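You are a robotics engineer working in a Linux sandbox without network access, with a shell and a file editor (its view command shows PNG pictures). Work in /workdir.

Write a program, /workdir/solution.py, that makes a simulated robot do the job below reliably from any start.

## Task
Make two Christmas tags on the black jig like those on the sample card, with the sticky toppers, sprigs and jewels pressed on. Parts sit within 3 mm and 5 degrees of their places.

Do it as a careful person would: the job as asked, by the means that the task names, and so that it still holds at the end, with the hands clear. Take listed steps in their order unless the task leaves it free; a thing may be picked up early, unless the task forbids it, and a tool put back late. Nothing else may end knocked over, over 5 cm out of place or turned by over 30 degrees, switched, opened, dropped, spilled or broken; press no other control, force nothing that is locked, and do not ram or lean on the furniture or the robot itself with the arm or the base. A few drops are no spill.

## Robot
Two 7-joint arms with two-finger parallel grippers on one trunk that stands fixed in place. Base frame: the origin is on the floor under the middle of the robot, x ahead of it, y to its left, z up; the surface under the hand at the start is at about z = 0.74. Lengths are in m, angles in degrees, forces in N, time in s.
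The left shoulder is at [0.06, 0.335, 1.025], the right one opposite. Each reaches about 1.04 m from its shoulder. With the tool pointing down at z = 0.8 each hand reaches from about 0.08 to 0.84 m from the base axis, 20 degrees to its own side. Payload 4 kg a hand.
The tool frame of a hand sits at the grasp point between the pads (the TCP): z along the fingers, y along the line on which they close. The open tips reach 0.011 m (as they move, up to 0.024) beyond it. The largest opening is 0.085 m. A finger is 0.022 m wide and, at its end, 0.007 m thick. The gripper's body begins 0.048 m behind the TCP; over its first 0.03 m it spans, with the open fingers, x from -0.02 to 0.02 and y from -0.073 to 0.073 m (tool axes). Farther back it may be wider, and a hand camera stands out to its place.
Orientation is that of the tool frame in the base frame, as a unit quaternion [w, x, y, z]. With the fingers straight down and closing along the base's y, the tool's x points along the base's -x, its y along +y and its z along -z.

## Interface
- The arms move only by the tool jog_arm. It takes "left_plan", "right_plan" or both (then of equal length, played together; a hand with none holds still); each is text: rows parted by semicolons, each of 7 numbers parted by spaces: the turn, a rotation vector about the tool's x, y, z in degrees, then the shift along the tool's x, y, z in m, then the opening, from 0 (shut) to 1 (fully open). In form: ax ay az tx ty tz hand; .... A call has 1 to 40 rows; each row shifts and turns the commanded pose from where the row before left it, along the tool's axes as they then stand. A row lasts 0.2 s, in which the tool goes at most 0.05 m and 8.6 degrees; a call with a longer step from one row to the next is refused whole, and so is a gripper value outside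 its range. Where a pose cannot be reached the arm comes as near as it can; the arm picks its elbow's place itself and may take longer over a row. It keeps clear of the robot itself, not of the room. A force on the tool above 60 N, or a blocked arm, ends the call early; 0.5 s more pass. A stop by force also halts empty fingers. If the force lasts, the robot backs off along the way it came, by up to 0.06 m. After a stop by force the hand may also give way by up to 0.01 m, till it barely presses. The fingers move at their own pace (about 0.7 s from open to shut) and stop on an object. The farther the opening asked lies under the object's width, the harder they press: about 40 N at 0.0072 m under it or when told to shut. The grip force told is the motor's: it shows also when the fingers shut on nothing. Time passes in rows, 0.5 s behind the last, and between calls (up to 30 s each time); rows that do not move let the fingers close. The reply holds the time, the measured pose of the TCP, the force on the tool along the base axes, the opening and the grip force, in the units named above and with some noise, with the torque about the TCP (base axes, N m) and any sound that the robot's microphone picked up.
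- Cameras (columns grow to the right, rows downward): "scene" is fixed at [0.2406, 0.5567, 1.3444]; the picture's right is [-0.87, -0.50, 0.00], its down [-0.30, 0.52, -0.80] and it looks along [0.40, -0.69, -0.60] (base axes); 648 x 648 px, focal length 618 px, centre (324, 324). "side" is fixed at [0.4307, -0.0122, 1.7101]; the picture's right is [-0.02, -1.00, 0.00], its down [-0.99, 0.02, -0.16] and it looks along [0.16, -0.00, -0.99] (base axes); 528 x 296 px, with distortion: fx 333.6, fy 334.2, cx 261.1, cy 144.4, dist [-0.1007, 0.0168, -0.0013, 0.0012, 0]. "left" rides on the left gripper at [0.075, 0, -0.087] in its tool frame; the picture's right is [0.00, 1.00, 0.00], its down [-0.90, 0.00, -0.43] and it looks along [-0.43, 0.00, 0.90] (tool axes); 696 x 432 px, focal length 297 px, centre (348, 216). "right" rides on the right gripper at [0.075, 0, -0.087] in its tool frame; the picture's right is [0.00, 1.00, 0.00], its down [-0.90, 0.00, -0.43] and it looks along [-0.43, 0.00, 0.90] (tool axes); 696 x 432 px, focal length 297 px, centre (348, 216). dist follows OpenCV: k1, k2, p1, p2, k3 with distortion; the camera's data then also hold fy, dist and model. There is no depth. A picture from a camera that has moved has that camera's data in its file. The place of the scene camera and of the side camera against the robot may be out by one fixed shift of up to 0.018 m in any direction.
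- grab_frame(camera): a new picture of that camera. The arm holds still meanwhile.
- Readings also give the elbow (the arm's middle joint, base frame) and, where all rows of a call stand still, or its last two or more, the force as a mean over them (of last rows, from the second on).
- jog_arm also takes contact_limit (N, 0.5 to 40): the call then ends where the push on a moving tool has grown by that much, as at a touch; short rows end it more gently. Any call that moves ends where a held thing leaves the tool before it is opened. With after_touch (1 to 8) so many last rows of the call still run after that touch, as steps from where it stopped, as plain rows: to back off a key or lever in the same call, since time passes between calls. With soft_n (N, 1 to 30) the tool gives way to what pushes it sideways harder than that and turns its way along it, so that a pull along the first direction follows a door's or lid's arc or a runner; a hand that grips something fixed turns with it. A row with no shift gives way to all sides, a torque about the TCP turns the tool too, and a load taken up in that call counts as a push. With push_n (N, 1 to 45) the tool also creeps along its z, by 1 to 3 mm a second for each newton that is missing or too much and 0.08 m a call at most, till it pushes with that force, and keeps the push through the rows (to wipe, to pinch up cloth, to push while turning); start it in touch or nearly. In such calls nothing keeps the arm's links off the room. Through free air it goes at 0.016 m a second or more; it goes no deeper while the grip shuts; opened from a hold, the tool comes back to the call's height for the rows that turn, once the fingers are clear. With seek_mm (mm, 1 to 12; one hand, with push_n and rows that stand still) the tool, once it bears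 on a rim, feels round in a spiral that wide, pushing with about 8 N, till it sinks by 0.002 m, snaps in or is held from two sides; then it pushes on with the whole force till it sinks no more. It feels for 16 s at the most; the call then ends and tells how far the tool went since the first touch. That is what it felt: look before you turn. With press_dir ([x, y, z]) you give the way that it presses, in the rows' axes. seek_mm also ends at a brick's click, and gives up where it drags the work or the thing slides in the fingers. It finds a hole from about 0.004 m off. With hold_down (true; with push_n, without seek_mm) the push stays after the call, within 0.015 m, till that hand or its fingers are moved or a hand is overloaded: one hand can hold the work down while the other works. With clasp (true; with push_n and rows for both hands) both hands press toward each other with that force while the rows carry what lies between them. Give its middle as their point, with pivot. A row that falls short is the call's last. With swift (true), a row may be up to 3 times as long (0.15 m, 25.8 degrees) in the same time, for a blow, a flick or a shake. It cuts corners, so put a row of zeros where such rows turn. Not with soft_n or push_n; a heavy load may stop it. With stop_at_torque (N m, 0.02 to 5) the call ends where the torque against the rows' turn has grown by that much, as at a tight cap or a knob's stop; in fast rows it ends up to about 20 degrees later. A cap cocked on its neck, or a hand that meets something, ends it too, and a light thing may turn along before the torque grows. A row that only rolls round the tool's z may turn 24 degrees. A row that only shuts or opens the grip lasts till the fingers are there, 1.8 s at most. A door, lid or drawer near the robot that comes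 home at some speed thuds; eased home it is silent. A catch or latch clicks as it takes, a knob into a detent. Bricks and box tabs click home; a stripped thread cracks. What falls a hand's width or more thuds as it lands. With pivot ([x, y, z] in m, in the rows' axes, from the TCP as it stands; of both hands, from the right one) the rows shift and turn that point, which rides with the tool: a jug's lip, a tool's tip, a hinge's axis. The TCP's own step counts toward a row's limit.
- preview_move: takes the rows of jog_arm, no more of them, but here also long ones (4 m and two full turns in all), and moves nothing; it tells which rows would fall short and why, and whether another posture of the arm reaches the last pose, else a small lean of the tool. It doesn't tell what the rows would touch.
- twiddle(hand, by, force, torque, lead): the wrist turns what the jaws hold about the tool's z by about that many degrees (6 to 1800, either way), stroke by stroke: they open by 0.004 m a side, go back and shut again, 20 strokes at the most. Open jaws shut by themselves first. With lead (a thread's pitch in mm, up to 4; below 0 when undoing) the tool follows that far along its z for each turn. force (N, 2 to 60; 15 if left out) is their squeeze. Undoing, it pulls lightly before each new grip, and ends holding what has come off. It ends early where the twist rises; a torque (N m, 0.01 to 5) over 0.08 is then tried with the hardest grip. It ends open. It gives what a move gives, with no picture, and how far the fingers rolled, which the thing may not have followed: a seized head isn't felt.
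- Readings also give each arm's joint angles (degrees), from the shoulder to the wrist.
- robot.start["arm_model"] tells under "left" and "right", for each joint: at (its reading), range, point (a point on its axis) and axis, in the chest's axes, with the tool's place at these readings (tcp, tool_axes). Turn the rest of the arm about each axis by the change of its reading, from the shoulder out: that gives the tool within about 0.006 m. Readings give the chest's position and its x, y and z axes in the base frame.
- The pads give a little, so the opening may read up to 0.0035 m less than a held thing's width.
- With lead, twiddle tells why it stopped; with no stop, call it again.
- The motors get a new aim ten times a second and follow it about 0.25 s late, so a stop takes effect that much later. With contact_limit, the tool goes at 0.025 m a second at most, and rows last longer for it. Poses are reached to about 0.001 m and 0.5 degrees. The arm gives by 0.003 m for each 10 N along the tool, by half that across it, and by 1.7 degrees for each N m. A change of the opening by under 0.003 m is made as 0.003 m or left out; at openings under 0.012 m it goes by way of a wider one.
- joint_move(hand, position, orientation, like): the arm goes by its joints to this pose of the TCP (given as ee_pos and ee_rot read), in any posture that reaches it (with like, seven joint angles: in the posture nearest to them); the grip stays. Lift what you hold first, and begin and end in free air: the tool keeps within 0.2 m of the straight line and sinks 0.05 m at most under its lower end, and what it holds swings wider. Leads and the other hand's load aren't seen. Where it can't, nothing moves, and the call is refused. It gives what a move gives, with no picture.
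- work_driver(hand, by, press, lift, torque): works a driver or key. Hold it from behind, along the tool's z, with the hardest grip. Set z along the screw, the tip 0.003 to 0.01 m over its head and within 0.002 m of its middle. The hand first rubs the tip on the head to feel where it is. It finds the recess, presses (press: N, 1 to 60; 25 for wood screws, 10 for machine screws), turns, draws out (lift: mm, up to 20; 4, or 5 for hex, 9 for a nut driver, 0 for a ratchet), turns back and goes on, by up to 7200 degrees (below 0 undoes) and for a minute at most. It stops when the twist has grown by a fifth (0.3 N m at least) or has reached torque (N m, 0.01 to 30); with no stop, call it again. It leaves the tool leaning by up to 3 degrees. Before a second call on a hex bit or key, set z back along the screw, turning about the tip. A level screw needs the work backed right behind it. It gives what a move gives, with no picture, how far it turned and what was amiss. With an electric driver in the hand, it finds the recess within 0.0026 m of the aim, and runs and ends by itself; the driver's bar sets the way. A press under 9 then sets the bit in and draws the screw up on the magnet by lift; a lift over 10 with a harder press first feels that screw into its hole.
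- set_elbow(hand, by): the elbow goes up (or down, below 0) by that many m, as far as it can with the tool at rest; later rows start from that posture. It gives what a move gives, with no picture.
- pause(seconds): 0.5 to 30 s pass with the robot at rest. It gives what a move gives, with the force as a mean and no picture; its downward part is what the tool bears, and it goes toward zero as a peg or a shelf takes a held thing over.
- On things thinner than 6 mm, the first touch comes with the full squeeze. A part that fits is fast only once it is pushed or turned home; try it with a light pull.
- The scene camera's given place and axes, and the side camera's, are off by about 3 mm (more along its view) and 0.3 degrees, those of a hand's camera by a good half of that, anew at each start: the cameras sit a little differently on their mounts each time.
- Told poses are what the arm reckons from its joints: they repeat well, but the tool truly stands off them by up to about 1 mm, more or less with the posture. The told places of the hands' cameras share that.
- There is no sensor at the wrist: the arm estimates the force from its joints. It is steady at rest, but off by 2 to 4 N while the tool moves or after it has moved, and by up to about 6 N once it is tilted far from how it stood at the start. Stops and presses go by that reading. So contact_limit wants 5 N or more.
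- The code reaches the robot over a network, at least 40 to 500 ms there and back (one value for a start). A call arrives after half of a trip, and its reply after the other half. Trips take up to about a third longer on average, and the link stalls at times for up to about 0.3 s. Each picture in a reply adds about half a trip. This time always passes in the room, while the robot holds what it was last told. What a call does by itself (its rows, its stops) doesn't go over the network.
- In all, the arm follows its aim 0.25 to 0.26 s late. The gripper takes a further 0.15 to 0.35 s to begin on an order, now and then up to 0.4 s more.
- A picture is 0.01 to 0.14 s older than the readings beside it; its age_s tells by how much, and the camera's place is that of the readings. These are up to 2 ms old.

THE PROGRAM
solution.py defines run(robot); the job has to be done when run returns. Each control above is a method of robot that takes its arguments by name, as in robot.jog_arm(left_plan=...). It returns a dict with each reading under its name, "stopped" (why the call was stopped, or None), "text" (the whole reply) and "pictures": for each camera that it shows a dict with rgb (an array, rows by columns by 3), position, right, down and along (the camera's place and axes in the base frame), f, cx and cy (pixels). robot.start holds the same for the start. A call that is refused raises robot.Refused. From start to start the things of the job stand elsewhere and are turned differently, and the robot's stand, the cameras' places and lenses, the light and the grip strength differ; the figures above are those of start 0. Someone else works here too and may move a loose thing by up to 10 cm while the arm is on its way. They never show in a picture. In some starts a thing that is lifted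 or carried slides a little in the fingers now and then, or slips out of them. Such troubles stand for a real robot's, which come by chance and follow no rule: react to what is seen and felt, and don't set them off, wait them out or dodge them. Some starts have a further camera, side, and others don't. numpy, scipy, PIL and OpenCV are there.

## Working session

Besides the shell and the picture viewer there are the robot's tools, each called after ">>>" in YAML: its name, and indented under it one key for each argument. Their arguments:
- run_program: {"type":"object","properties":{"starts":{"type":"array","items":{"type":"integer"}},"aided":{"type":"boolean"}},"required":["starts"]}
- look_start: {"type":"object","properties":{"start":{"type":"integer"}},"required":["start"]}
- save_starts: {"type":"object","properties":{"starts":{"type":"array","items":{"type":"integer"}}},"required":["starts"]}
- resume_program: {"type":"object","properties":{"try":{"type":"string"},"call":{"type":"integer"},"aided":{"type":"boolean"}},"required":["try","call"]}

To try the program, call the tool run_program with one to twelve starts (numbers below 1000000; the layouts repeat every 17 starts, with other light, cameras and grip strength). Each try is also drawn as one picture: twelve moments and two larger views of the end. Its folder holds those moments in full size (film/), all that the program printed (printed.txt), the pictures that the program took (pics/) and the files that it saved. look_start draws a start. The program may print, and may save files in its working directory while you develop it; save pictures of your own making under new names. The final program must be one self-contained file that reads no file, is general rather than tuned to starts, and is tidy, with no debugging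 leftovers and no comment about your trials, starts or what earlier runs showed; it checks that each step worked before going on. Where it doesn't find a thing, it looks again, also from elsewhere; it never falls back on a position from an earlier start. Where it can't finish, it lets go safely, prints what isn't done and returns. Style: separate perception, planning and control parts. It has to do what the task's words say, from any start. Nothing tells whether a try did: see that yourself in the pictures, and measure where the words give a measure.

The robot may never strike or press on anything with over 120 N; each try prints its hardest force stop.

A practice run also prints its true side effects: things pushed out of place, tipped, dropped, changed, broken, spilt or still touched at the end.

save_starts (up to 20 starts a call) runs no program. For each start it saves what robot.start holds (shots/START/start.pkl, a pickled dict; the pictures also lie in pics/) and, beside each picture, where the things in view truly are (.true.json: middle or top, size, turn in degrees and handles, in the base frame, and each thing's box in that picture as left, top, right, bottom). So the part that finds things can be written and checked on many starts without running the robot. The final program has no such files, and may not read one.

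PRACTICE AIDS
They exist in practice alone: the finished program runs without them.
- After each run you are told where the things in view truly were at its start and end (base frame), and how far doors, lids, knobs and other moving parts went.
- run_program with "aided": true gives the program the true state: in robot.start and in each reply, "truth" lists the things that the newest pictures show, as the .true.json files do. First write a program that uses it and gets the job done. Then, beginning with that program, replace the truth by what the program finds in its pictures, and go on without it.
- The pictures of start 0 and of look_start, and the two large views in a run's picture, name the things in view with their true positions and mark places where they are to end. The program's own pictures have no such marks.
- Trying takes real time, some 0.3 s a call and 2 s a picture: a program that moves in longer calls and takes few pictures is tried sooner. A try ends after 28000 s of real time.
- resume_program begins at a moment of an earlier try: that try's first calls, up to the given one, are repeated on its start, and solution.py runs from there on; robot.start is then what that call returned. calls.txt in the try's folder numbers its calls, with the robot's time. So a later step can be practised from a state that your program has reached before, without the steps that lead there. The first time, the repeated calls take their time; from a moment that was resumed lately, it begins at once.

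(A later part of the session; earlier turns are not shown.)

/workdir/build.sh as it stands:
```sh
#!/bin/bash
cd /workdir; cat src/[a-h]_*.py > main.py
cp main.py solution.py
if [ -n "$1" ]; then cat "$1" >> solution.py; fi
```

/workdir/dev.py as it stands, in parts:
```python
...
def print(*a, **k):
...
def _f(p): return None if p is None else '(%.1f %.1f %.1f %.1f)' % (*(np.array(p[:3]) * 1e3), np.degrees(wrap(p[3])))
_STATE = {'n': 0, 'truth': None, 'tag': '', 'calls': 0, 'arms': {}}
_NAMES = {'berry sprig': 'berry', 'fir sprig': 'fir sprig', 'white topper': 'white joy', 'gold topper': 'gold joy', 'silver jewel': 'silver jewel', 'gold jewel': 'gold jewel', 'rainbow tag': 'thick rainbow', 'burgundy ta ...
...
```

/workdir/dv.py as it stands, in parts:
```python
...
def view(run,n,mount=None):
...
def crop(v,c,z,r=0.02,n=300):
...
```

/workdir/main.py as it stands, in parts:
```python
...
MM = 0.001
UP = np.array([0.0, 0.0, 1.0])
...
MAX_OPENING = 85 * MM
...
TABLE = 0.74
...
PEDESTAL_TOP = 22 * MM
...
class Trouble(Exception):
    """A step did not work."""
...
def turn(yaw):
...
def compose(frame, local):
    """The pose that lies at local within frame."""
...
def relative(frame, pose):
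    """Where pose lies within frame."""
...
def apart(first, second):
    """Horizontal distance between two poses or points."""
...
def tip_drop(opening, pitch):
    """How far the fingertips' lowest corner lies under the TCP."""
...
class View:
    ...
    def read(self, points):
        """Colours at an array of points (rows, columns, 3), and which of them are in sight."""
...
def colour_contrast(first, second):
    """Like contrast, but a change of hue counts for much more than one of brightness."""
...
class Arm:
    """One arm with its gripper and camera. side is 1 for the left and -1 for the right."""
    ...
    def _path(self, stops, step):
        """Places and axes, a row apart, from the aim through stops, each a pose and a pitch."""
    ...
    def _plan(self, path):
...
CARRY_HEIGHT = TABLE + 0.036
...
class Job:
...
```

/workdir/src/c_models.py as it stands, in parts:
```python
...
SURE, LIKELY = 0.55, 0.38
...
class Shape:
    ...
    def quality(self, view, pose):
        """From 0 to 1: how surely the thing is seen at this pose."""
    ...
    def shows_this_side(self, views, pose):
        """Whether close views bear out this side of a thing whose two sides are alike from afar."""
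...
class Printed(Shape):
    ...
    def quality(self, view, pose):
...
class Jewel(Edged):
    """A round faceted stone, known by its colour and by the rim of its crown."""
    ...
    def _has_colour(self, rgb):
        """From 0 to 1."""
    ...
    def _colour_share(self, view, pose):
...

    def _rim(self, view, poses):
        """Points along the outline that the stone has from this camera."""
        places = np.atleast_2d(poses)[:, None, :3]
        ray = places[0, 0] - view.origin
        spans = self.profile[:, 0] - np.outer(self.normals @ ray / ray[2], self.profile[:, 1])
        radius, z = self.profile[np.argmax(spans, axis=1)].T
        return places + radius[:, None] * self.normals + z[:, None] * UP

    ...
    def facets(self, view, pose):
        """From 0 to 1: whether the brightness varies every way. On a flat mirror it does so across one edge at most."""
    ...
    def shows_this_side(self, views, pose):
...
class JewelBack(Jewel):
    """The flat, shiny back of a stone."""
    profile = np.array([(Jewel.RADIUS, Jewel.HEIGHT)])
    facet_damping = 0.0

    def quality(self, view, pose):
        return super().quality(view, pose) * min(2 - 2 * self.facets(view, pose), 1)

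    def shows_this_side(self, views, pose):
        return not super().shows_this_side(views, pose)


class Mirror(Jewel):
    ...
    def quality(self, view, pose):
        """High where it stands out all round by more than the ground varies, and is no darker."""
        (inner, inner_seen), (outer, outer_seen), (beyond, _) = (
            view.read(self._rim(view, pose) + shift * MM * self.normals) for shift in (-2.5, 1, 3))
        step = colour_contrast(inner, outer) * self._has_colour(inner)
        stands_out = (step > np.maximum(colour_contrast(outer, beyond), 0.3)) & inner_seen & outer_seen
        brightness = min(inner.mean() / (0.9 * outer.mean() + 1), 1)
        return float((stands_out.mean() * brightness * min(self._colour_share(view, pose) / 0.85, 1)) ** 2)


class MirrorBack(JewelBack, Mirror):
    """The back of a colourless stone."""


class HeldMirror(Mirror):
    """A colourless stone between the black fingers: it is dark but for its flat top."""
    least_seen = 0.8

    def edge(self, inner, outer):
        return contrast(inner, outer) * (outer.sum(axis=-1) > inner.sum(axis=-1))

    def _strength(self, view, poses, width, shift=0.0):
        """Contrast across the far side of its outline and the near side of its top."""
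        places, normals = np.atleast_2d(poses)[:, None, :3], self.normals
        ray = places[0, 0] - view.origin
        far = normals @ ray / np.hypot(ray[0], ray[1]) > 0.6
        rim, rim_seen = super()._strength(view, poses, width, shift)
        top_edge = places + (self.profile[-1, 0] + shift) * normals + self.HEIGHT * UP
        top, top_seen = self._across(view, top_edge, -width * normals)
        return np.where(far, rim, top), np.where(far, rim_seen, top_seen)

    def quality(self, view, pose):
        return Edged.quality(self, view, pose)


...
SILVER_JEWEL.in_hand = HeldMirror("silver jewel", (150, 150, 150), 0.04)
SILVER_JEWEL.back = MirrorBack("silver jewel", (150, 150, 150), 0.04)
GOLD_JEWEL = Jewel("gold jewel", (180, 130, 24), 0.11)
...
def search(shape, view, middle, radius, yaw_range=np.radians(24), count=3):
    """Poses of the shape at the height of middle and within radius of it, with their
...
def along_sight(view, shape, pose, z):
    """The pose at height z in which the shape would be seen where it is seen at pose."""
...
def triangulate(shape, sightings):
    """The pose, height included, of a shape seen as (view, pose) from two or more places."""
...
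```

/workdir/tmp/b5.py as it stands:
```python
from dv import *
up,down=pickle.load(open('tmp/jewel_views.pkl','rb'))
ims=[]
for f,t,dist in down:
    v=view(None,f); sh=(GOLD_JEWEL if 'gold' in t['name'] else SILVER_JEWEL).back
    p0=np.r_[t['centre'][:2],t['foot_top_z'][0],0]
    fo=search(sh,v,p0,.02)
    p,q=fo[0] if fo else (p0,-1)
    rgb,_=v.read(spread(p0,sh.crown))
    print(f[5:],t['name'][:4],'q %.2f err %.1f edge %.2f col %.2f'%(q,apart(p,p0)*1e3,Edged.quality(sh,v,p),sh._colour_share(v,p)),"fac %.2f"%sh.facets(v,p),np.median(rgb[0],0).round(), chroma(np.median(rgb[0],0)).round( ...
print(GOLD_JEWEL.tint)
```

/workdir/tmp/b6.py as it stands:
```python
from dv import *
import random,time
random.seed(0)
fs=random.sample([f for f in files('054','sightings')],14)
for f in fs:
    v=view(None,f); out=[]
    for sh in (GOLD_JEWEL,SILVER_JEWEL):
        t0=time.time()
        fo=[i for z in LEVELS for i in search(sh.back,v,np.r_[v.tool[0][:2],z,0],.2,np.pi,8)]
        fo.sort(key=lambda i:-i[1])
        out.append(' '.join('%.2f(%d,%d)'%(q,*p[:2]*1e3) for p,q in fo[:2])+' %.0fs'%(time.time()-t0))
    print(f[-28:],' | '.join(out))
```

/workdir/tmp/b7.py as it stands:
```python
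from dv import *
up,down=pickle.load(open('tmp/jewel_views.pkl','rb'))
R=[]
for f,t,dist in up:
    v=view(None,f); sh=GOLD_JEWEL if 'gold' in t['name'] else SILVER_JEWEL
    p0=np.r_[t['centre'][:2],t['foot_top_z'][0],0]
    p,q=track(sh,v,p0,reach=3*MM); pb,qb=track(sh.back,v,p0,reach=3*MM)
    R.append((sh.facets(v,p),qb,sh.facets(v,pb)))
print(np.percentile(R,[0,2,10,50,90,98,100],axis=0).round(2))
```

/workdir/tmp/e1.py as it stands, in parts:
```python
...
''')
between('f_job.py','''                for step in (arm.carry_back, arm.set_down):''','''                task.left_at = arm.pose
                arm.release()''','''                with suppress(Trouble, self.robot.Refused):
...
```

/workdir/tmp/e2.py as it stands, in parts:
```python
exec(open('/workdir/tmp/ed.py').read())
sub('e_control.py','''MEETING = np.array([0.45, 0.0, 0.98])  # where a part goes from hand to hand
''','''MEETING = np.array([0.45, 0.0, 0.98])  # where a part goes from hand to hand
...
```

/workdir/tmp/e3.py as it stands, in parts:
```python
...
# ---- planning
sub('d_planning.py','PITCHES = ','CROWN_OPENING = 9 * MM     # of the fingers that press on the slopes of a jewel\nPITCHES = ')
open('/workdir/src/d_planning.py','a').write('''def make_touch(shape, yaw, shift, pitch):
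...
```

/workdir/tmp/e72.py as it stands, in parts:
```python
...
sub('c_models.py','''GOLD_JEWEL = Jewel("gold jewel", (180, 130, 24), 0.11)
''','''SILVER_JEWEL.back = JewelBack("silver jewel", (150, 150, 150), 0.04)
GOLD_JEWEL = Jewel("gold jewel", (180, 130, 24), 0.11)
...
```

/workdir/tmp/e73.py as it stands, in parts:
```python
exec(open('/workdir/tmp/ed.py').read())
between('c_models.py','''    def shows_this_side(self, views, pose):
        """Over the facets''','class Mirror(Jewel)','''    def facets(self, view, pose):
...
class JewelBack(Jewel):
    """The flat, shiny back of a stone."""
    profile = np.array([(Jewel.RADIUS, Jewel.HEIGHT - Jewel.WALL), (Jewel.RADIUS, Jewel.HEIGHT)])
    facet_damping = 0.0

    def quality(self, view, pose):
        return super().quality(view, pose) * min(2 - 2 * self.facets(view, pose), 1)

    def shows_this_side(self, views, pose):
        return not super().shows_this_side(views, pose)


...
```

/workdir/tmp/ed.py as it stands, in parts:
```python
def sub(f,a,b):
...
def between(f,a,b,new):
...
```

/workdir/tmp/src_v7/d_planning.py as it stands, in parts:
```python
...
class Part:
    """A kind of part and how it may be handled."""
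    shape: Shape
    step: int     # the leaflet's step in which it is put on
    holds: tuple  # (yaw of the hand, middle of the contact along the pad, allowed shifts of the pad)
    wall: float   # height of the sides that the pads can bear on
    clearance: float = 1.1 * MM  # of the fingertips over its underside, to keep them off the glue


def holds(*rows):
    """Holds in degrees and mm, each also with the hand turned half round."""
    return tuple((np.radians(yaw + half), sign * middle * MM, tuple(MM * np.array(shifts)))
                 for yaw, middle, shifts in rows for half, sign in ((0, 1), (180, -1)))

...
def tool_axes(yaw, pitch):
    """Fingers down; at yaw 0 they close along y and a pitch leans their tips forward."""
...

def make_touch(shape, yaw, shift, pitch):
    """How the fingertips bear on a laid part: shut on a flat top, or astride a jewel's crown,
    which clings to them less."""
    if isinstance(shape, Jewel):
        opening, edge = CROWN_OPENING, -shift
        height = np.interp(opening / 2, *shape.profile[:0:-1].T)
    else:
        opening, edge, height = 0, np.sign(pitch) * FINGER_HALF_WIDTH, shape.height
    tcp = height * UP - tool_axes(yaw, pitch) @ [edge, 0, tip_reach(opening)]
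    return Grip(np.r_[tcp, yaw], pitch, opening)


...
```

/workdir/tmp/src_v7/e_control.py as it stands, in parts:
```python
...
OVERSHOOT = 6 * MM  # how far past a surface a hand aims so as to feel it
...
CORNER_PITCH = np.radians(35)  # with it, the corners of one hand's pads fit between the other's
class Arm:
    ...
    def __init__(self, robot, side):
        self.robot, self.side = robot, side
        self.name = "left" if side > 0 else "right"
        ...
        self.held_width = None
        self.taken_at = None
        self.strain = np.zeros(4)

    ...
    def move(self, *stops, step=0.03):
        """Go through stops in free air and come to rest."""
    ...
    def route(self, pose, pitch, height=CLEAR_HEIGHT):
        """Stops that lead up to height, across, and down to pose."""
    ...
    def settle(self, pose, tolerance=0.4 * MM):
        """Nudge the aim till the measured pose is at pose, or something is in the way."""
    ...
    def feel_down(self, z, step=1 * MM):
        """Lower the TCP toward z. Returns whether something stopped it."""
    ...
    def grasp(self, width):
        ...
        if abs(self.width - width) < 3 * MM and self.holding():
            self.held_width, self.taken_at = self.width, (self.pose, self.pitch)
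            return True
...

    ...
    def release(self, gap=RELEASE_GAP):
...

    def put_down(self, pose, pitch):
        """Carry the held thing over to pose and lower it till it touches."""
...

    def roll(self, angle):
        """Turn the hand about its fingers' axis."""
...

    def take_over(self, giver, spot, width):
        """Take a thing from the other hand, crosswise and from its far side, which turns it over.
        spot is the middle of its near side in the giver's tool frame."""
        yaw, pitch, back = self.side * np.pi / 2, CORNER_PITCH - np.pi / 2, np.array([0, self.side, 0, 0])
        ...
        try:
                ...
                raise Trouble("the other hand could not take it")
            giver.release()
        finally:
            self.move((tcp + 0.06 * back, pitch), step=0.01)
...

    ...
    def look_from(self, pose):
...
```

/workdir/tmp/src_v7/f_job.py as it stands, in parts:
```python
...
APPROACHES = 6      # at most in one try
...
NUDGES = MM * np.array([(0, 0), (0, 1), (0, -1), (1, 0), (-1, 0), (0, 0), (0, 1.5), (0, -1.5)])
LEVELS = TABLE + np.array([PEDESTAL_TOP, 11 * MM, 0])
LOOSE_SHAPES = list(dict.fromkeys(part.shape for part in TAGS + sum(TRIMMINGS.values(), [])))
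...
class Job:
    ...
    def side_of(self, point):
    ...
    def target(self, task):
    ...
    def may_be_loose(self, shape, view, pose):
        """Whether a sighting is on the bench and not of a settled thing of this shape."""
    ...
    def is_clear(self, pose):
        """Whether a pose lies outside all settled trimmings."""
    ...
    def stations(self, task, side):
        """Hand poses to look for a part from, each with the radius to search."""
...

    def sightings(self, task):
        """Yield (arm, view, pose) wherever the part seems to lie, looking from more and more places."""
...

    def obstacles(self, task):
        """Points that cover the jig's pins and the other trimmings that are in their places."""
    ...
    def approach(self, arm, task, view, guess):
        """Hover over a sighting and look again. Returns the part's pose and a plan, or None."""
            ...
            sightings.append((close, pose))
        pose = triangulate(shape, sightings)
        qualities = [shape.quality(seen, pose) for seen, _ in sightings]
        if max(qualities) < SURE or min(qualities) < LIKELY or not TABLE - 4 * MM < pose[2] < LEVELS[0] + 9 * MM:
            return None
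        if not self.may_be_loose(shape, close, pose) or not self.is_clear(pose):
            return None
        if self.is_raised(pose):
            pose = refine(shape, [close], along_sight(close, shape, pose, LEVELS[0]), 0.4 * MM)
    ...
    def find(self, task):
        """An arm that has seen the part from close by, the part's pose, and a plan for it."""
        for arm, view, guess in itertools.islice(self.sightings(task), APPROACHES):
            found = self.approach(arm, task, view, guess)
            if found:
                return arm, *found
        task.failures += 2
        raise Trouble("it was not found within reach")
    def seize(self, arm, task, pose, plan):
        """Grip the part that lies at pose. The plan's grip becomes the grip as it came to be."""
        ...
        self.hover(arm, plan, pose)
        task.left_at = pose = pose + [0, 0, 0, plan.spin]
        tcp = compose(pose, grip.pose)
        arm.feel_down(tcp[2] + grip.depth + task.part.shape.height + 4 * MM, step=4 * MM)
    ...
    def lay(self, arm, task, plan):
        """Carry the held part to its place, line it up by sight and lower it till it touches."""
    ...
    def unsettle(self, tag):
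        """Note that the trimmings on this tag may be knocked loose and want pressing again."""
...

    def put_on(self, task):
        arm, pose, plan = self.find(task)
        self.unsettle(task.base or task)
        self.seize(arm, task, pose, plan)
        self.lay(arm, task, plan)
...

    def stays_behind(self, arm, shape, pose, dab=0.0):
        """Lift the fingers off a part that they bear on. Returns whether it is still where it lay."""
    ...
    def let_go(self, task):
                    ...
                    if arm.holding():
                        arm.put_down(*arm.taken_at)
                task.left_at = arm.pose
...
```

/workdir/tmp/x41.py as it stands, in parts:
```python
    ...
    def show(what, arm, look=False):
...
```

```bash
cd /workdir && cat > tmp/e74.py <<'E'
exec(open('/workdir/tmp/ed.py').read())
sub('c_models.py','''    profile = np.array([(Jewel.RADIUS, Jewel.HEIGHT - Jewel.WALL), (Jewel.RADIUS, Jewel.HEIGHT)])
''','''    profile = np.array([(Jewel.RADIUS, Jewel.HEIGHT)])
''')
sub('c_models.py','''class HeldMirror(Mirror):''','''class MirrorBack(JewelBack, Mirror):
    """The back of a colourless stone."""


class HeldMirror(Mirror):''')
sub('c_models.py','SILVER_JEWEL.back = JewelBack(','SILVER_JEWEL.back = MirrorBack(')
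E
./py tmp/e74.py; ./build.sh; ./py tmp/b5.py;  ./py tmp/b6.py; cat >> tmp/b7.py <<'E'
o=np.argsort([r[0] for r in R])[:8]; ims=[]
for i in o:
    f,t,dist=up[i]; v=view(None,f); print(f,t['name'],t['centre'],np.round(R[i],2)); ims.append(crop(v,t['centre'],t['foot_top_z'][1],.012,160))
show(ims,8)
E
./py tmp/b7.py
```

```text
054_start17/v069_approach.pkl gold q 1.00 err 1.7 edge 1.00 col 0.99 fac 0.06 [183. 142.  48.] [0.485 0.379 0.136]
054_start17/v070_approach.pkl gold q 0.64 err 1.0 edge 0.95 col 0.98 fac 0.67 [144. 109.  30.] [0.5   0.383 0.117]
063_start17/v005_down.pkl gold q 0.84 err 1.1 edge 0.84 col 0.98 fac 0.31 [178. 139.  49.] [0.482 0.378 0.14 ]
063_start17/v006_down.pkl silv q 1.00 err 0.4 edge 1.00 col 1.00 fac 0.00 [181. 183. 183.] [0.33  0.335 0.335]
063_start17/v006_down.pkl gold q 0.92 err 1.5 edge 0.92 col 0.97 fac 0.34 [198. 154.  55.] [0.481 0.378 0.141]
063_start17/v009_backs.pkl silv q 1.00 err 0.5 edge 1.00 col 1.00 fac 0.00 [222. 223. 228.] [0.33  0.331 0.339]
063_start17/v009_backs.pkl gold q 0.86 err 1.0 edge 0.86 col 0.77 fac 0.05 [216. 185.  74.] [0.452 0.387 0.161]
063_start17/v010_backs.pkl silv q 1.00 err 0.5 edge 1.00 col 1.00 fac 0.01 [159. 163. 165.] [0.327 0.334 0.339]
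063_start17/v010_backs.pkl gold q 0.84 err 0.4 edge 0.84 col 0.93 fac 0.11 [103.  76.  13.] [0.526 0.393 0.081]
063_start17/v011_backs.pkl silv q 0.09 err 0.4 edge 0.83 col 1.00 fac 0.01 [ 98. 101. 103.] [0.326 0.334 0.34 ]
063_start17/v011_backs.pkl gold q 0.58 err 0.4 edge 0.58 col 0.69 fac 0.49 [196. 155.  45.] [0.49  0.389 0.12 ]
063_start17/v014_backs.pkl silv q 1.00 err 0.4 edge 1.00 col 1.00 fac 0.00 [232. 237. 241.] [0.327 0.333 0.339]
063_start17/v014_backs.pkl gold q 0.67 err 0.9 edge 0.67 col 0.60 fac 0.08 [250. 227.  97.] [0.433 0.395 0.173]
063_start17/v015_backs.pkl silv q 0.12 err 0.1 edge 0.81 col 0.99 fac 0.03 [109. 112. 114.] [0.325 0.334 0.341]
063_start17/v015_backs.pkl gold q 0.95 err 1.3 edge 0.95 col 0.97 fac 0.13 [208. 163.  51.] [0.49  0.384 0.126]
063_start17/v016_backs.pkl silv q 1.00 err 0.5 edge 0.91 col 1.00 fac 0.03 [250. 255. 260.] [0.327 0.333 0.34 ]
063_start17/v016_backs.pkl gold q 1.00 err 0.2 edge 1.00 col 0.95 fac 0.01 [157. 117.  21.] [0.525 0.394 0.081]
[0.53179191 0.38728324 0.08092486]
4_start20/v013_sightings.pkl 0.21(775,-122) 0.20(835,-117) 4s | 0.14(829,-51) 0.13(724,-51) 4s
4_start26/v061_sightings.pkl 0.09(608,-181) 0.09(609,-177) 4s | 0.15(677,-100) 0.14(672,-103) 4s
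4_start20/v037_sightings.pkl 0.69(642,405) 0.67(715,369) 4s | 0.32(570,204) 0.32(565,208) 4s
4_start17/v043_sightings.pkl 0.67(623,365) 0.66(668,312) 5s | 1.00(646,120) 1.00(647,121) 4s
4_start18/v037_sightings.pkl 0.69(716,351) 0.67(721,375) 4s | 0.38(531,202) 0.34(545,226) 4s
4_start21/v049_sightings.pkl 0.65(551,-274) 0.54(554,-272) 4s | 0.17(779,-201) 0.15(677,-199) 4s
4_start21/v031_sightings.pkl 0.66(623,254) 0.66(665,204) 4s | 0.25(515,49) 0.21(632,186) 4s
4_start20/v025_sightings.pkl 0.22(713,-126) 0.21(711,-124) 4s | 0.10(573,-62) 0.05(562,-57) 4s
4_start18/v074_sightings.pkl 0.69(715,351) 0.67(673,416) 4s | 0.37(703,326) 0.34(701,316) 4s
4_start21/v025_sightings.pkl 0.55(551,-274) 0.46(554,-272) 4s | 0.21(674,-202) 0.21(676,-200) 5s
4_start19/v058_sightings.pkl 0.52(642,-225) 0.51(641,-223) 4s | 0.17(673,-152) 0.14(769,-154) 4s
4_start22/v043_sightings.pkl 0.70(560,404) 0.67(617,364) 4s | 0.40(582,326) 0.36(583,336) 4s
4_start17/v171_sightings.pkl 0.24(700,-62) 0.24(696,-54) 4s | 0.27(622,-32) 0.27(708,41) 4s
4_start21/v043_sightings.pkl 0.81(592,255) 0.77(611,255) 4s | 0.28(636,166) 0.27(515,49) 4s
[[0.35 0.   0.44]
 [0.68 0.03 0.73]
 [0.76 0.07 0.81]
 [0.86 0.13 0.93]
 [0.9  0.33 0.95]
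 [0.93 0.48 0.97]
 [0.97 0.69 0.97]]
runs/054_start17/v051_approach.pkl gold jewel [0.686, -0.186, 0.765] [0.35 0.   0.44]
runs/054_start26/v057_approach.pkl gold jewel [0.609, -0.178, 0.765] [0.45 0.   0.49]
runs/039_start7/v051_approach.pkl gold jewel [0.682, -0.171, 0.765] [0.66 0.16 0.88]
runs/054_start22/v051_approach.pkl gold jewel [0.586, -0.131, 0.765] [0.67 0.   0.84]
runs/054_start23/v052_approach.pkl gold jewel [0.716, -0.187, 0.765] [0.68 0.43 0.79]
runs/054_start23/v057_approach.pkl gold jewel [0.662, -0.19, 0.765] [0.68 0.69 0.64]
runs/054_start22/v062_approach.pkl gold jewel [0.642, -0.126, 0.765] [0.69 0.31 0.84]
runs/039_start5/v069_approach.pkl gold jewel [0.586, -0.131, 0.765] [0.69 0.48 0.75]
```

View /workdir/tmp/m.png

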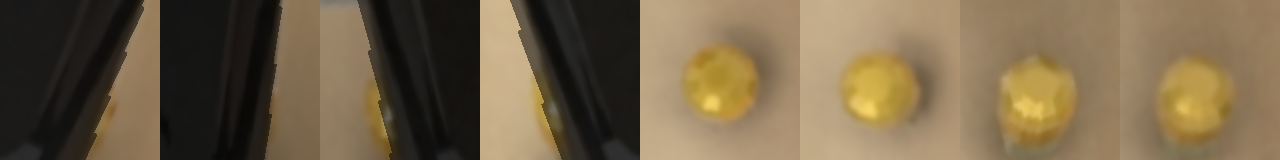

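```bash
cd /workdir && cat > tmp/e75.py <<'E'
exec(open('/workdir/tmp/ed.py').read())
sub('c_models.py','''class MirrorBack(JewelBack, Mirror):
    """The back of a colourless stone."""


''','')
sub('c_models.py','SILVER_JEWEL.back = MirrorBack(','SILVER_JEWEL.back = JewelBack(')
sub('c_models.py','''        return super().quality(view, pose) * min(2 - 2 * self.facets(view, pose), 1)
''','''        flat = min(2 - 2 * self.facets(view, pose), 1)
        return flat * (self._stands_out(view, pose)[0] * min(self._colour_share(view, pose) / 0.6, 1)) ** 2
''')
between('c_models.py','''        """High where it stands out all round''','class HeldMirror','''        share, brightness = self._stands_out(view, pose)
        return float((share * min(brightness / 0.9, 1) * min(self._colour_share(view, pose) / 0.85, 1)) ** 2)


''')
sub('c_models.py','''    def _rim(self, view, poses):''','''    def _stands_out(self, view, pose):
        """The share of its rim where it differs from the ground by more than that varies,
        and its brightness against the ground's."""
        (inner, inner_seen), (outer, outer_seen), (beyond, _) = (
            view.read(self._rim(view, pose) + shift * MM * self.normals) for shift in (-2.5, 1, 3))
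        step = colour_contrast(inner, outer) * self._has_colour(inner)
        stands_out = (step > np.maximum(colour_contrast(outer, beyond), 0.3)) & inner_seen & outer_seen
        return stands_out.mean(), inner.mean() / (outer.mean() + 1)

    def _rim(self, view, poses):''')
E
./py tmp/e75.py; ./build.sh; ./py tmp/b5.py | cut -c1-90;  ./py tmp/b6.py
```

```text
054_start17/v069_approach.pkl gold q 0.54 err 1.7 edge 1.00 col 0.99 fac 0.06 [183. 142.  
054_start17/v070_approach.pkl gold q 0.42 err 1.0 edge 0.95 col 0.98 fac 0.67 [144. 109.  
063_start17/v005_down.pkl gold q 0.45 err 1.1 edge 0.84 col 0.98 fac 0.31 [178. 139.  49.]
063_start17/v006_down.pkl silv q 1.00 err 0.4 edge 1.00 col 1.00 fac 0.00 [181. 183. 183.]
063_start17/v006_down.pkl gold q 0.37 err 1.5 edge 0.92 col 0.97 fac 0.34 [198. 154.  55.]
063_start17/v009_backs.pkl silv q 1.00 err 0.5 edge 1.00 col 1.00 fac 0.00 [222. 223. 228.
063_start17/v009_backs.pkl gold q 0.61 err 1.0 edge 0.86 col 0.77 fac 0.05 [216. 185.  74.
063_start17/v010_backs.pkl silv q 1.00 err 0.5 edge 1.00 col 1.00 fac 0.01 [159. 163. 165.
063_start17/v010_backs.pkl gold q 1.00 err 0.4 edge 0.84 col 0.93 fac 0.11 [103.  76.  13.
063_start17/v011_backs.pkl silv q 0.09 err 0.4 edge 0.83 col 1.00 fac 0.01 [ 98. 101. 103.
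063_start17/v011_backs.pkl gold q 0.39 err 0.4 edge 0.58 col 0.69 fac 0.49 [196. 155.  45.
063_start17/v014_backs.pkl silv q 1.00 err 0.4 edge 1.00 col 1.00 fac 0.00 [232. 237. 241.
063_start17/v014_backs.pkl gold q 0.15 err 0.9 edge 0.67 col 0.60 fac 0.08 [250. 227.  97.
063_start17/v015_backs.pkl silv q 0.12 err 0.1 edge 0.81 col 0.99 fac 0.03 [109. 112. 114.
063_start17/v015_backs.pkl gold q 0.66 err 1.3 edge 0.95 col 0.97 fac 0.13 [208. 163.  51.
063_start17/v016_backs.pkl silv q 1.00 err 0.5 edge 0.91 col 1.00 fac 0.03 [250. 255. 260.
063_start17/v016_backs.pkl gold q 1.00 err 0.2 edge 1.00 col 0.95 fac 0.01 [157. 117.  21.
[0.53179191 0.38728324 0.08092486]
4_start20/v013_sightings.pkl 0.14(713,-126) 0.14(715,-128) 4s | 0.18(562,-59) 0.14(829,-51) 4s
4_start26/v061_sightings.pkl 0.06(609,-177) 0.05(608,-179) 4s | 0.15(677,-100) 0.14(672,-103) 4s
4_start20/v037_sightings.pkl 0.37(715,369) 0.37(715,353) 4s | 0.32(570,204) 0.32(565,208) 4s
4_start17/v043_sightings.pkl 0.41(665,301) 0.39(668,312) 4s | 1.00(646,120) 1.00(647,121) 4s
4_start18/v037_sightings.pkl 0.41(716,351) 0.41(718,380) 5s | 0.38(531,202) 0.34(545,226) 4s
4_start21/v049_sightings.pkl 0.61(551,-274) 0.52(554,-272) 4s | 0.17(779,-201) 0.15(677,-199) 5s
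4_start21/v031_sightings.pkl 0.40(611,255) 0.39(665,204) 4s | 0.25(515,49) 0.22(632,186) 4s
4_start20/v025_sightings.pkl 0.15(711,-124) 0.14(713,-126) 4s | 0.14(573,-62) 0.06(562,-57) 4s
4_start18/v074_sightings.pkl 0.43(721,391) 0.41(715,351) 4s | 0.43(703,326) 0.39(701,316) 4s
4_start21/v025_sightings.pkl 0.49(551,-274) 0.41(554,-272) 4s | 0.21(674,-202) 0.21(676,-200) 4s
4_start19/v058_sightings.pkl 0.52(642,-225) 0.51(641,-223) 4s | 0.17(673,-152) 0.14(769,-154) 4s
4_start22/v043_sightings.pkl 0.50(560,404) 0.48(628,392) 4s | 0.59(582,326) 0.56(583,336) 4s
4_start17/v171_sightings.pkl 0.23(692,-46) 0.21(696,-54) 4s | 0.27(622,-32) 0.27(708,41) 4s
4_start21/v043_sightings.pkl 0.56(678,242) 0.47(611,255) 4s | 0.35(636,166) 0.27(515,49) 4s
```

```bash
cd /workdir && cat > tmp/e76.py <<'E'
exec(open('/workdir/tmp/ed.py').read())
sub('c_models.py','''class HeldMirror(Mirror):''','''class MirrorBack(JewelBack, Mirror):
    """The back of a colourless stone."""


class HeldMirror(Mirror):''')
sub('c_models.py','SILVER_JEWEL.back = JewelBack(','SILVER_JEWEL.back = MirrorBack(')
sub('c_models.py','''        flat = min(2 - 2 * self.facets(view, pose), 1)
        return flat * (self._stands_out(view, pose)[0] * min(self._colour_share(view, pose) / 0.6, 1)) ** 2
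''','''        return super().quality(view, pose) * min(2 - 2 * self.facets(view, pose), 1)
''')
between('c_models.py','''        share, brightness = self._stands_out''','class MirrorBack','''        """High where it stands out all round by more than the ground varies, and is no darker."""
        (inner, inner_seen), (outer, outer_seen), (beyond, _) = (
            view.read(self._rim(view, pose) + shift * MM * self.normals) for shift in (-2.5, 1, 3))
        step = colour_contrast(inner, outer) * self._has_colour(inner)
        stands_out = (step > np.maximum(colour_contrast(outer, beyond), 0.3)) & inner_seen & outer_seen
        brightness = min(inner.mean() / (0.9 * outer.mean() + 1), 1)
        return float((stands_out.mean() * brightness * min(self._colour_share(view, pose) / 0.85, 1)) ** 2)


''')
between('c_models.py','''    def _stands_out(self''','    def _rim(self','')

# planning
sub('d_planning.py','''to keep them off the glue

''','''to keep them off the glue

    def face_down(self):
        mirrored = tuple((np.pi - yaw, middle, shifts) for yaw, middle, shifts in self.holds)
        return Part(self.shape.back, self.step, mirrored, self.shape.height)

''')
sub('d_planning.py','''def make_touch(shape''','''def cross_grip(shape, grip):
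    """Where a second hand can take a held thing crosswise: the middle of its upper side in the
    first hand's tool frame, and its width there."""
    outline = shape.outline @ turn(grip.pose[3])[:2, :2]
    across = outline[np.abs(outline[:, 1]) < 6 * MM, 0]
    middle = turn(grip.pose[3]) @ [(across.max() + across.min()) / 2, 0, shape.height]
    return (middle - grip.pose[:3]) @ tool_axes(grip.pose[3], grip.pitch), np.ptp(across)


def make_touch(shape''')

# control
sub('e_control.py','''        self.taken_at = None
''','''        self.rest_place = None  # pose and pitch at which the held thing can be put down
''')
sub('e_control.py','self.held_width, self.taken_at = ','self.held_width, self.rest_place = ')
between('e_control.py','    def put_down(self','    def roll(self','''    def put_down(self):
        """Carry the held thing over its rest place, lower it till it touches and let it go."""
        pose, pitch = self.rest_place
        above = pose + [0, 0, 0.01, 0]
        self.move(*self.route(above, pitch, max(above[2], self.pose[2]) + 0.015), step=0.02)
        self.settle(above)
        self.feel_down(TABLE + tip_drop(self.width, pitch) - OVERSHOOT, step=2 * MM)
        self.release()

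''')
sub('e_control.py','''    def take_over(self, giver, spot, width):
        """Take a thing from the other hand, crosswise and from its far side, which turns it over.
        spot is the middle of its near side in the giver's tool frame."""''','''    def take_over(self, giver, spot, width, ground):
        """Take a thing from the other hand, crosswise and from its far side, which turns it over.
        spot is the middle of its near side in the giver's tool frame; ground is where it may be put down."""''')
sub('e_control.py','''            giver.release()
''','''            self.rest_place = np.r_[ground + tip_drop(width, CORNER_PITCH) * UP, 0], CORNER_PITCH
            giver.release()
''')

# job
sub('f_job.py','''LEVELS = ''','''BARE_SPOT = np.array([-0.15, 0, PEDESTAL_TOP, 0])  # over the free bench before the jig
LEVELS = ''')
between('f_job.py','    def sightings(self','    def obstacles(self','''    def rescue(self, task):
        """The task of taking a part that lies face down to the bare spot."""
        return replace(task, part=task.part.face_down(), place=relative(task.base.pose, compose(self.jig, BARE_SPOT)))

    def sightings(self, task):
        """Yield (task or its rescue, arm, view, pose) wherever the part seems to lie, looking from
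        more and more places: first for one on its pedestal, then for one that fell."""
        side, tried = self.side_of(self.target(task)), []
        passes = [(task, LEVELS[:1], np.radians(24), SURE), (task, LEVELS, np.pi, SURE)]
        passes += [(self.rescue(task), LEVELS, np.pi, SURE)] if task.base else []
        for spot, radius in self.stations(task, side):
            arm = self.arm(side if abs(spot[1] - self.jig[1]) < 0.06 else self.side_of(spot))
            view = arm.look_from(spot * [1, 1, 1, arm.side])
            for case, levels, yaw_range, enough in passes + [(task, LEVELS, np.pi, LIKELY)]:
                shape = case.part.shape
                found = [item for z in levels
                         for item in search(shape, view, np.r_[spot[:2], z, self.board_yaw[side]], radius, yaw_range, 8)
                         if item[1] > enough and self.may_be_loose(shape, view, item[0])]
                for pose, _ in sorted(found, key=lambda item: -item[1])[:2]:
                    if all(apart(along_sight(view, shape, pose, place[2]), place) > 8 * MM
                           for other, place in tried if other is shape):
                        tried.append((shape, pose))
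                        yield case, arm, view, pose

''')
E
./py tmp/e76.py; ./build.sh; grep -n "class Jewel(" -A95 src/c_models.py | sed -n 1,110p
```

```text
174:class Jewel(Edged):
175-    """A round faceted stone, known by its colour and by the rim of its crown."""
176-    symmetry = 10
177-    least_seen = 0.45
178-    map_step = 0.6 * MM
179-    RADIUS, WALL, HEIGHT = 6.0 * MM, 3.3 * MM, 6.5 * MM
180-    profile = np.array([(RADIUS, 0), (RADIUS, WALL), (4.6 * MM, 5.3 * MM), (2.85 * MM, HEIGHT)])
181-    facet_damping = 0.5
182-
183-    def __init__(self, name, colour, colour_range):
184-        drawing = Drawing(8)
185-        drawing.stroke(colour, 2 * self.RADIUS / MM, [(0, 0)])
186-        super().__init__(name, drawing, self.HEIGHT, circle_edges((0, 0), self.RADIUS, self.WALL, 64))
187-        self.tint, self.colour_range = chroma(np.array(colour, float)), colour_range
188-        self.crown = np.vstack([circle_edges((0, 0), r * MM, 5 * MM, 8 * r)[:, :3] for r in (1, 2, 3, 4)])
189-
190-    def _has_colour(self, rgb):
191-        """From 0 to 1."""
192-        return 1 / (1 + (np.linalg.norm(chroma(rgb) - self.tint, axis=-1) / self.colour_range) ** 4)
193-
194-    def _colour_share(self, view, pose):
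195-        rgb, seen = view.read(spread(pose, self.crown))
196-        return weighted_mean(self._has_colour(rgb), seen)[0]
197-
198-    def _rim(self, view, poses):
199-        """Points along the outline that the stone has from this camera."""
200-        places = np.atleast_2d(poses)[:, None, :3]
201-        ray = places[0, 0] - view.origin
202-        spans = self.profile[:, 0] - np.outer(self.normals @ ray / ray[2], self.profile[:, 1])
203-        radius, z = self.profile[np.argmax(spans, axis=1)].T
204-        return places + radius[:, None] * self.normals + z[:, None] * UP
205-
206-    def edge(self, inner, outer):
207-        """Facets differ in brightness alone, so edges within the stone's colour count for little."""
208-        within = self.facet_damping * self._has_colour(outer)
209-        return colour_contrast(inner, outer) * self._has_colour(inner) * (1 - within)
210-
211-    def _strength(self, view, poses, width, shift=0.0):
212-        return self._across(view, self._rim(view, poses) + shift * self.normals, width * self.normals)
213-
214-    def likeness(self, rgb, seen, yaws):
215-        """How well the stone's colour fills a disc, and how it stands out on its weaker sides."""
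216-        def shifted(offset):
217-            return cv2.warpAffine(rgb, np.c_[np.eye(2), -offset[::-1] / self.map_step], seen.shape[::-1])
218-
219-        ring = np.sort([self.edge(shifted(normal * (self.RADIUS - 2.4 * MM)), shifted(normal * (self.RADIUS + 2.4 * MM)))
220-                        for normal in self.edges[::4, 3:5]], axis=0)
221-        disc = self.drawing.render(self.map_step)[1].astype(np.float32)
222-        coloured = cv2.filter2D(self._has_colour(rgb) * seen, -1, disc / disc.sum())
223-        return 4 * ring[:10].mean(axis=0) * np.minimum(coloured / 0.6, 1), np.full(seen.shape, yaws[len(yaws) // 2])
224-
225-    def quality(self, view, pose):
226-        return super().quality(view, pose) * min(self._colour_share(view, pose) / 0.5, 1)
227-
228-    def facets(self, view, pose):
229-        """From 0 to 1: whether the brightness varies every way. On a flat mirror it does so across one edge at most."""
230-        points, rgb, _ = view.from_above(pose, self.RADIUS, pose[2] + 6 * MM, 0.5 * MM)
231-        slopes = np.dstack(np.gradient(ndimage.gaussian_filter(np.log(rgb.sum(axis=-1) + 30), 0.7)))
232-        slopes = slopes[np.linalg.norm(points[..., :2] - pose[:2], axis=-1) < 4 * MM]
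233-        variation = np.linalg.eigvalsh(slopes.T @ slopes / len(slopes))[0]
234-        return variation / (variation + 0.018 ** 2)
235-
236-    def shows_this_side(self, views, pose):
237-        return min(self.facets(view, pose) for view in views) > 0.5
238-
239-
240-class JewelBack(Jewel):
241-    """The flat, shiny back of a stone."""
242-    profile = np.array([(Jewel.RADIUS, Jewel.HEIGHT)])
243-    facet_damping = 0.0
244-
245-    def quality(self, view, pose):
246-        return super().quality(view, pose) * min(2 - 2 * self.facets(view, pose), 1)
247-
248-    def shows_this_side(self, views, pose):
249-        return not super().shows_this_side(views, pose)
250-
251-
252-class Mirror(Jewel):
253-    """A colourless stone. Its wall looks like the ground, and glare on its top can outshine its rim."""
254-    profile = Jewel.profile[1:]
255-    facet_damping = 0.7
256-
257-    def quality(self, view, pose):
258-        """High where it stands out all round by more than the ground varies, and is no darker."""
259-        (inner, inner_seen), (outer, outer_seen), (beyond, _) = (
260-            view.read(self._rim(view, pose) + shift * MM * self.normals) for shift in (-2.5, 1, 3))
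261-        step = colour_contrast(inner, outer) * self._has_colour(inner)
262-        stands_out = (step > np.maximum(colour_contrast(outer, beyond), 0.3)) & inner_seen & outer_seen
263-        brightness = min(inner.mean() / (0.9 * outer.mean() + 1), 1)
264-        return float((stands_out.mean() * brightness * min(self._colour_share(view, pose) / 0.85, 1)) ** 2)
265-
266-
267-class MirrorBack(JewelBack, Mirror):
268-    """The back of a colourless stone."""
269-
```

```bash
cd /workdir && cat > tmp/e77.py <<'E'
exec(open('/workdir/tmp/ed.py').read())
between('f_job.py','    def sightings(self','    def obstacles(self','''    def sightings(self, task):
        """Yield (task or its rescue, arm, view, pose) wherever the part seems to lie, looking from
        more and more places: first for one on its pedestal, then for one that fell."""
        side, tried = self.side_of(self.target(task)), []
        passes = [(task, LEVELS[:1], np.radians(24), SURE), (task, LEVELS, np.pi, LIKELY)]
        if task.base and task.failures:
            passes.append((self.rescue(task), LEVELS, np.pi, SURE))
        for spot, radius in self.stations(task, side):
            arm = self.arm(side if abs(spot[1] - self.jig[1]) < 0.06 else self.side_of(spot))
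            view = arm.look_from(spot * [1, 1, 1, arm.side])
            for case, levels, yaw_range, enough in passes:
                shape = case.part.shape
                found = [item for z in levels
                         for item in search(shape, view, np.r_[spot[:2], z, self.board_yaw[side]], radius, yaw_range, 8)
                         if item[1] > enough and self.may_be_loose(shape, view, item[0])]
                for pose, _ in sorted(found, key=lambda item: -item[1])[:2]:
                    if all(apart(along_sight(view, shape, pose, place[2]), place) > 8 * MM
                           for other, place in tried if other is shape):
                        tried.append((shape, pose))
                        yield case, arm, view, pose

''')
sub('f_job.py','''        if not self.may_be_loose(shape, close, pose) or not self.is_clear(pose):
            return None
''','''        if not (self.may_be_loose(shape, close, pose) and self.is_clear(pose) and shape.shows_this_side(views, pose)):
            return None
''')
sub('f_job.py','''        pose = triangulate(shape, sightings)
        qualities = [shape.quality(seen, pose) for seen, _ in sightings]
''','''        pose, views = triangulate(shape, sightings), [seen for seen, _ in sightings]
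        qualities = [shape.quality(seen, pose) for seen in views]
''')
sub('f_job.py','''        """An arm that has seen the part from close by, the part's pose, and a plan for it."""
        for arm, view, guess in itertools.islice(self.sightings(task), APPROACHES):
            found = self.approach(arm, task, view, guess)
            if found:
                return arm, *found
''','''        """The task or its rescue, an arm that has seen the part from close by, its pose, and a plan for it."""
        for case, arm, view, guess in itertools.islice(self.sightings(task), APPROACHES):
            found = self.approach(arm, case, view, guess)
            if found:
                return case, arm, *found
''')
between('f_job.py','    def put_on(self','    def stays_behind','''    def turn_over(self, arm, rescue, grip):
        """Put a part that is held face down on the bare spot: face up, if it is held level enough to change hands."""
        spot = self.target(rescue)
        arm.rest_place = compose(spot, grip.pose), grip.pitch
        if abs(grip.pitch) < np.radians(4):
            giver, arm = arm, self.arms[-arm.side]
            arm.take_over(giver, *cross_grip(rescue.part.shape, grip), spot[:3])
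        arm.put_down()

    def put_on(self, task):
        case, arm, pose, plan = self.find(task)
        self.unsettle(task.base or task)
        task.left_at = pose
        self.seize(arm, task, case.part, pose, plan)
        if case is not task:
            self.turn_over(arm, case, plan.grip)
            task.left_at = self.target(case)
            raise Trouble("it lay face down")
        self.lay(arm, task, plan)
        arm.release()
        task.left_at = arm.pose

''')
sub('f_job.py','''        task.left_at = pose
        self.seize(arm, task, case.part, pose, plan)''','''        self.seize(arm, task, pose, plan)''')
sub('f_job.py','arm.put_down(*arm.taken_at)','arm.put_down()')
E
./py tmp/e77.py; ./build.sh; grep -n "def let_go" -A12 src/f_job.py
```

```text
464:    def let_go(self, task):
465-        """Put back what a hand still holds, and lift the hands clear."""
466-        for arm in self.arms.values():
467-            if arm.held_width is not None:
468-                with suppress(Trouble, self.robot.Refused):
469-                    if arm.holding():
470-                        arm.put_down()
471-                task.left_at = arm.pose
472-                arm.release()
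473-            arm.rise_to(arm.CLEAR_HEIGHT)
474-
475-    def next_task(self):
476-        """Lay the parts in the leaflet's order, then press them on, tag by tag and the jewels first."""
```

```bash
cd /workdir && cat > tmp/drop.py <<'E'

# ---- drop test ----
_rng = np.random.default_rng(int(_time.time() * 1e3) % 2**31)
_lay0, _plan0 = Job.lay, Arm._plan
def _plan1(self, path):
    plan = _plan0(self, path); k = getattr(self, 'drop_at', None)
    if k is None: return plan
    rows = plan[self.name + '_plan'].split(';')[:k + 4]
    rows = [r if i < k else ' '.join(r.split()[:6] + ['%.4f' % ((self.held_width + .004) / MAX_OPENING)]) for i, r in enumerate(rows)]
    return {self.name + '_plan': ';'.join(rows)}
Arm._plan = _plan1
def _lay1(self, arm, task, plan):
    if getattr(task, 'dropped', False): return _lay0(self, arm, task, plan)
    task.dropped = True
    above = compose(self.target(task), plan.grip.pose) + [0, 0, 11 * MM, 0]
    path = arm._path(arm.route(above, plan.grip.pitch, CARRY_HEIGHT + plan.grip.depth + plan.grip.pose[2]), .02)
    arm.drop_at = k = int(_rng.integers(0, max(len(path) - 4, 1)))
    p0 = arm.pose
    arm.reading = self.robot.jog_arm(**arm._plan(path)); arm.drop_at = None; arm.aim = arm.tool; arm.opening = arm.held_width + .004
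    r = self.robot.pause(seconds=1); self.robot.grab_frame(camera=arm.name); a = _STATE['truth']; self.robot.grab_frame(camera='scene'); _STATE['truth'] = a + _STATE['truth']
    taken = [t.pose for t in self.tasks if t.pose is not None and t.part.shape is task.part.shape]
    c = [t for t in _STATE['truth'] if _NAMES[task.part.shape.name] in t['name'] and all(apart(t['centre'], p) > .004 for p in taken)]
    c = min(c, key=lambda t: apart(t['centre'], arm.pose) + (.2 if abs(t['foot_top_z'][0] - .762) < .0006 and t['tilt'] < 2 and apart(t['centre'], p0) > .02 else 0)) if c else None
    print('DROP', task.part.shape.name, '%d/%d' % (k, len(path)), c and 'd %.0f z %d tilt %d' % (apart(c['centre'], arm.pose) * 1e3, c['foot_top_z'][0] * 1e3, c['tilt']))
    print('   lies', c and c['centre'], 'hand', _f(arm.pose))
    raise Trouble('dropped')
Job.lay = _lay1
_pr0 = print
def print(*a, **k):
    if str(a[0]).endswith(': dropped'): return
    _pr0(*a, **k)
E
cat dev.py tmp/drop.py > tmp/devdrop.py; ./build.sh tmp/devdrop.py; ./py -c "import solution"
```

```text
(no output)
```

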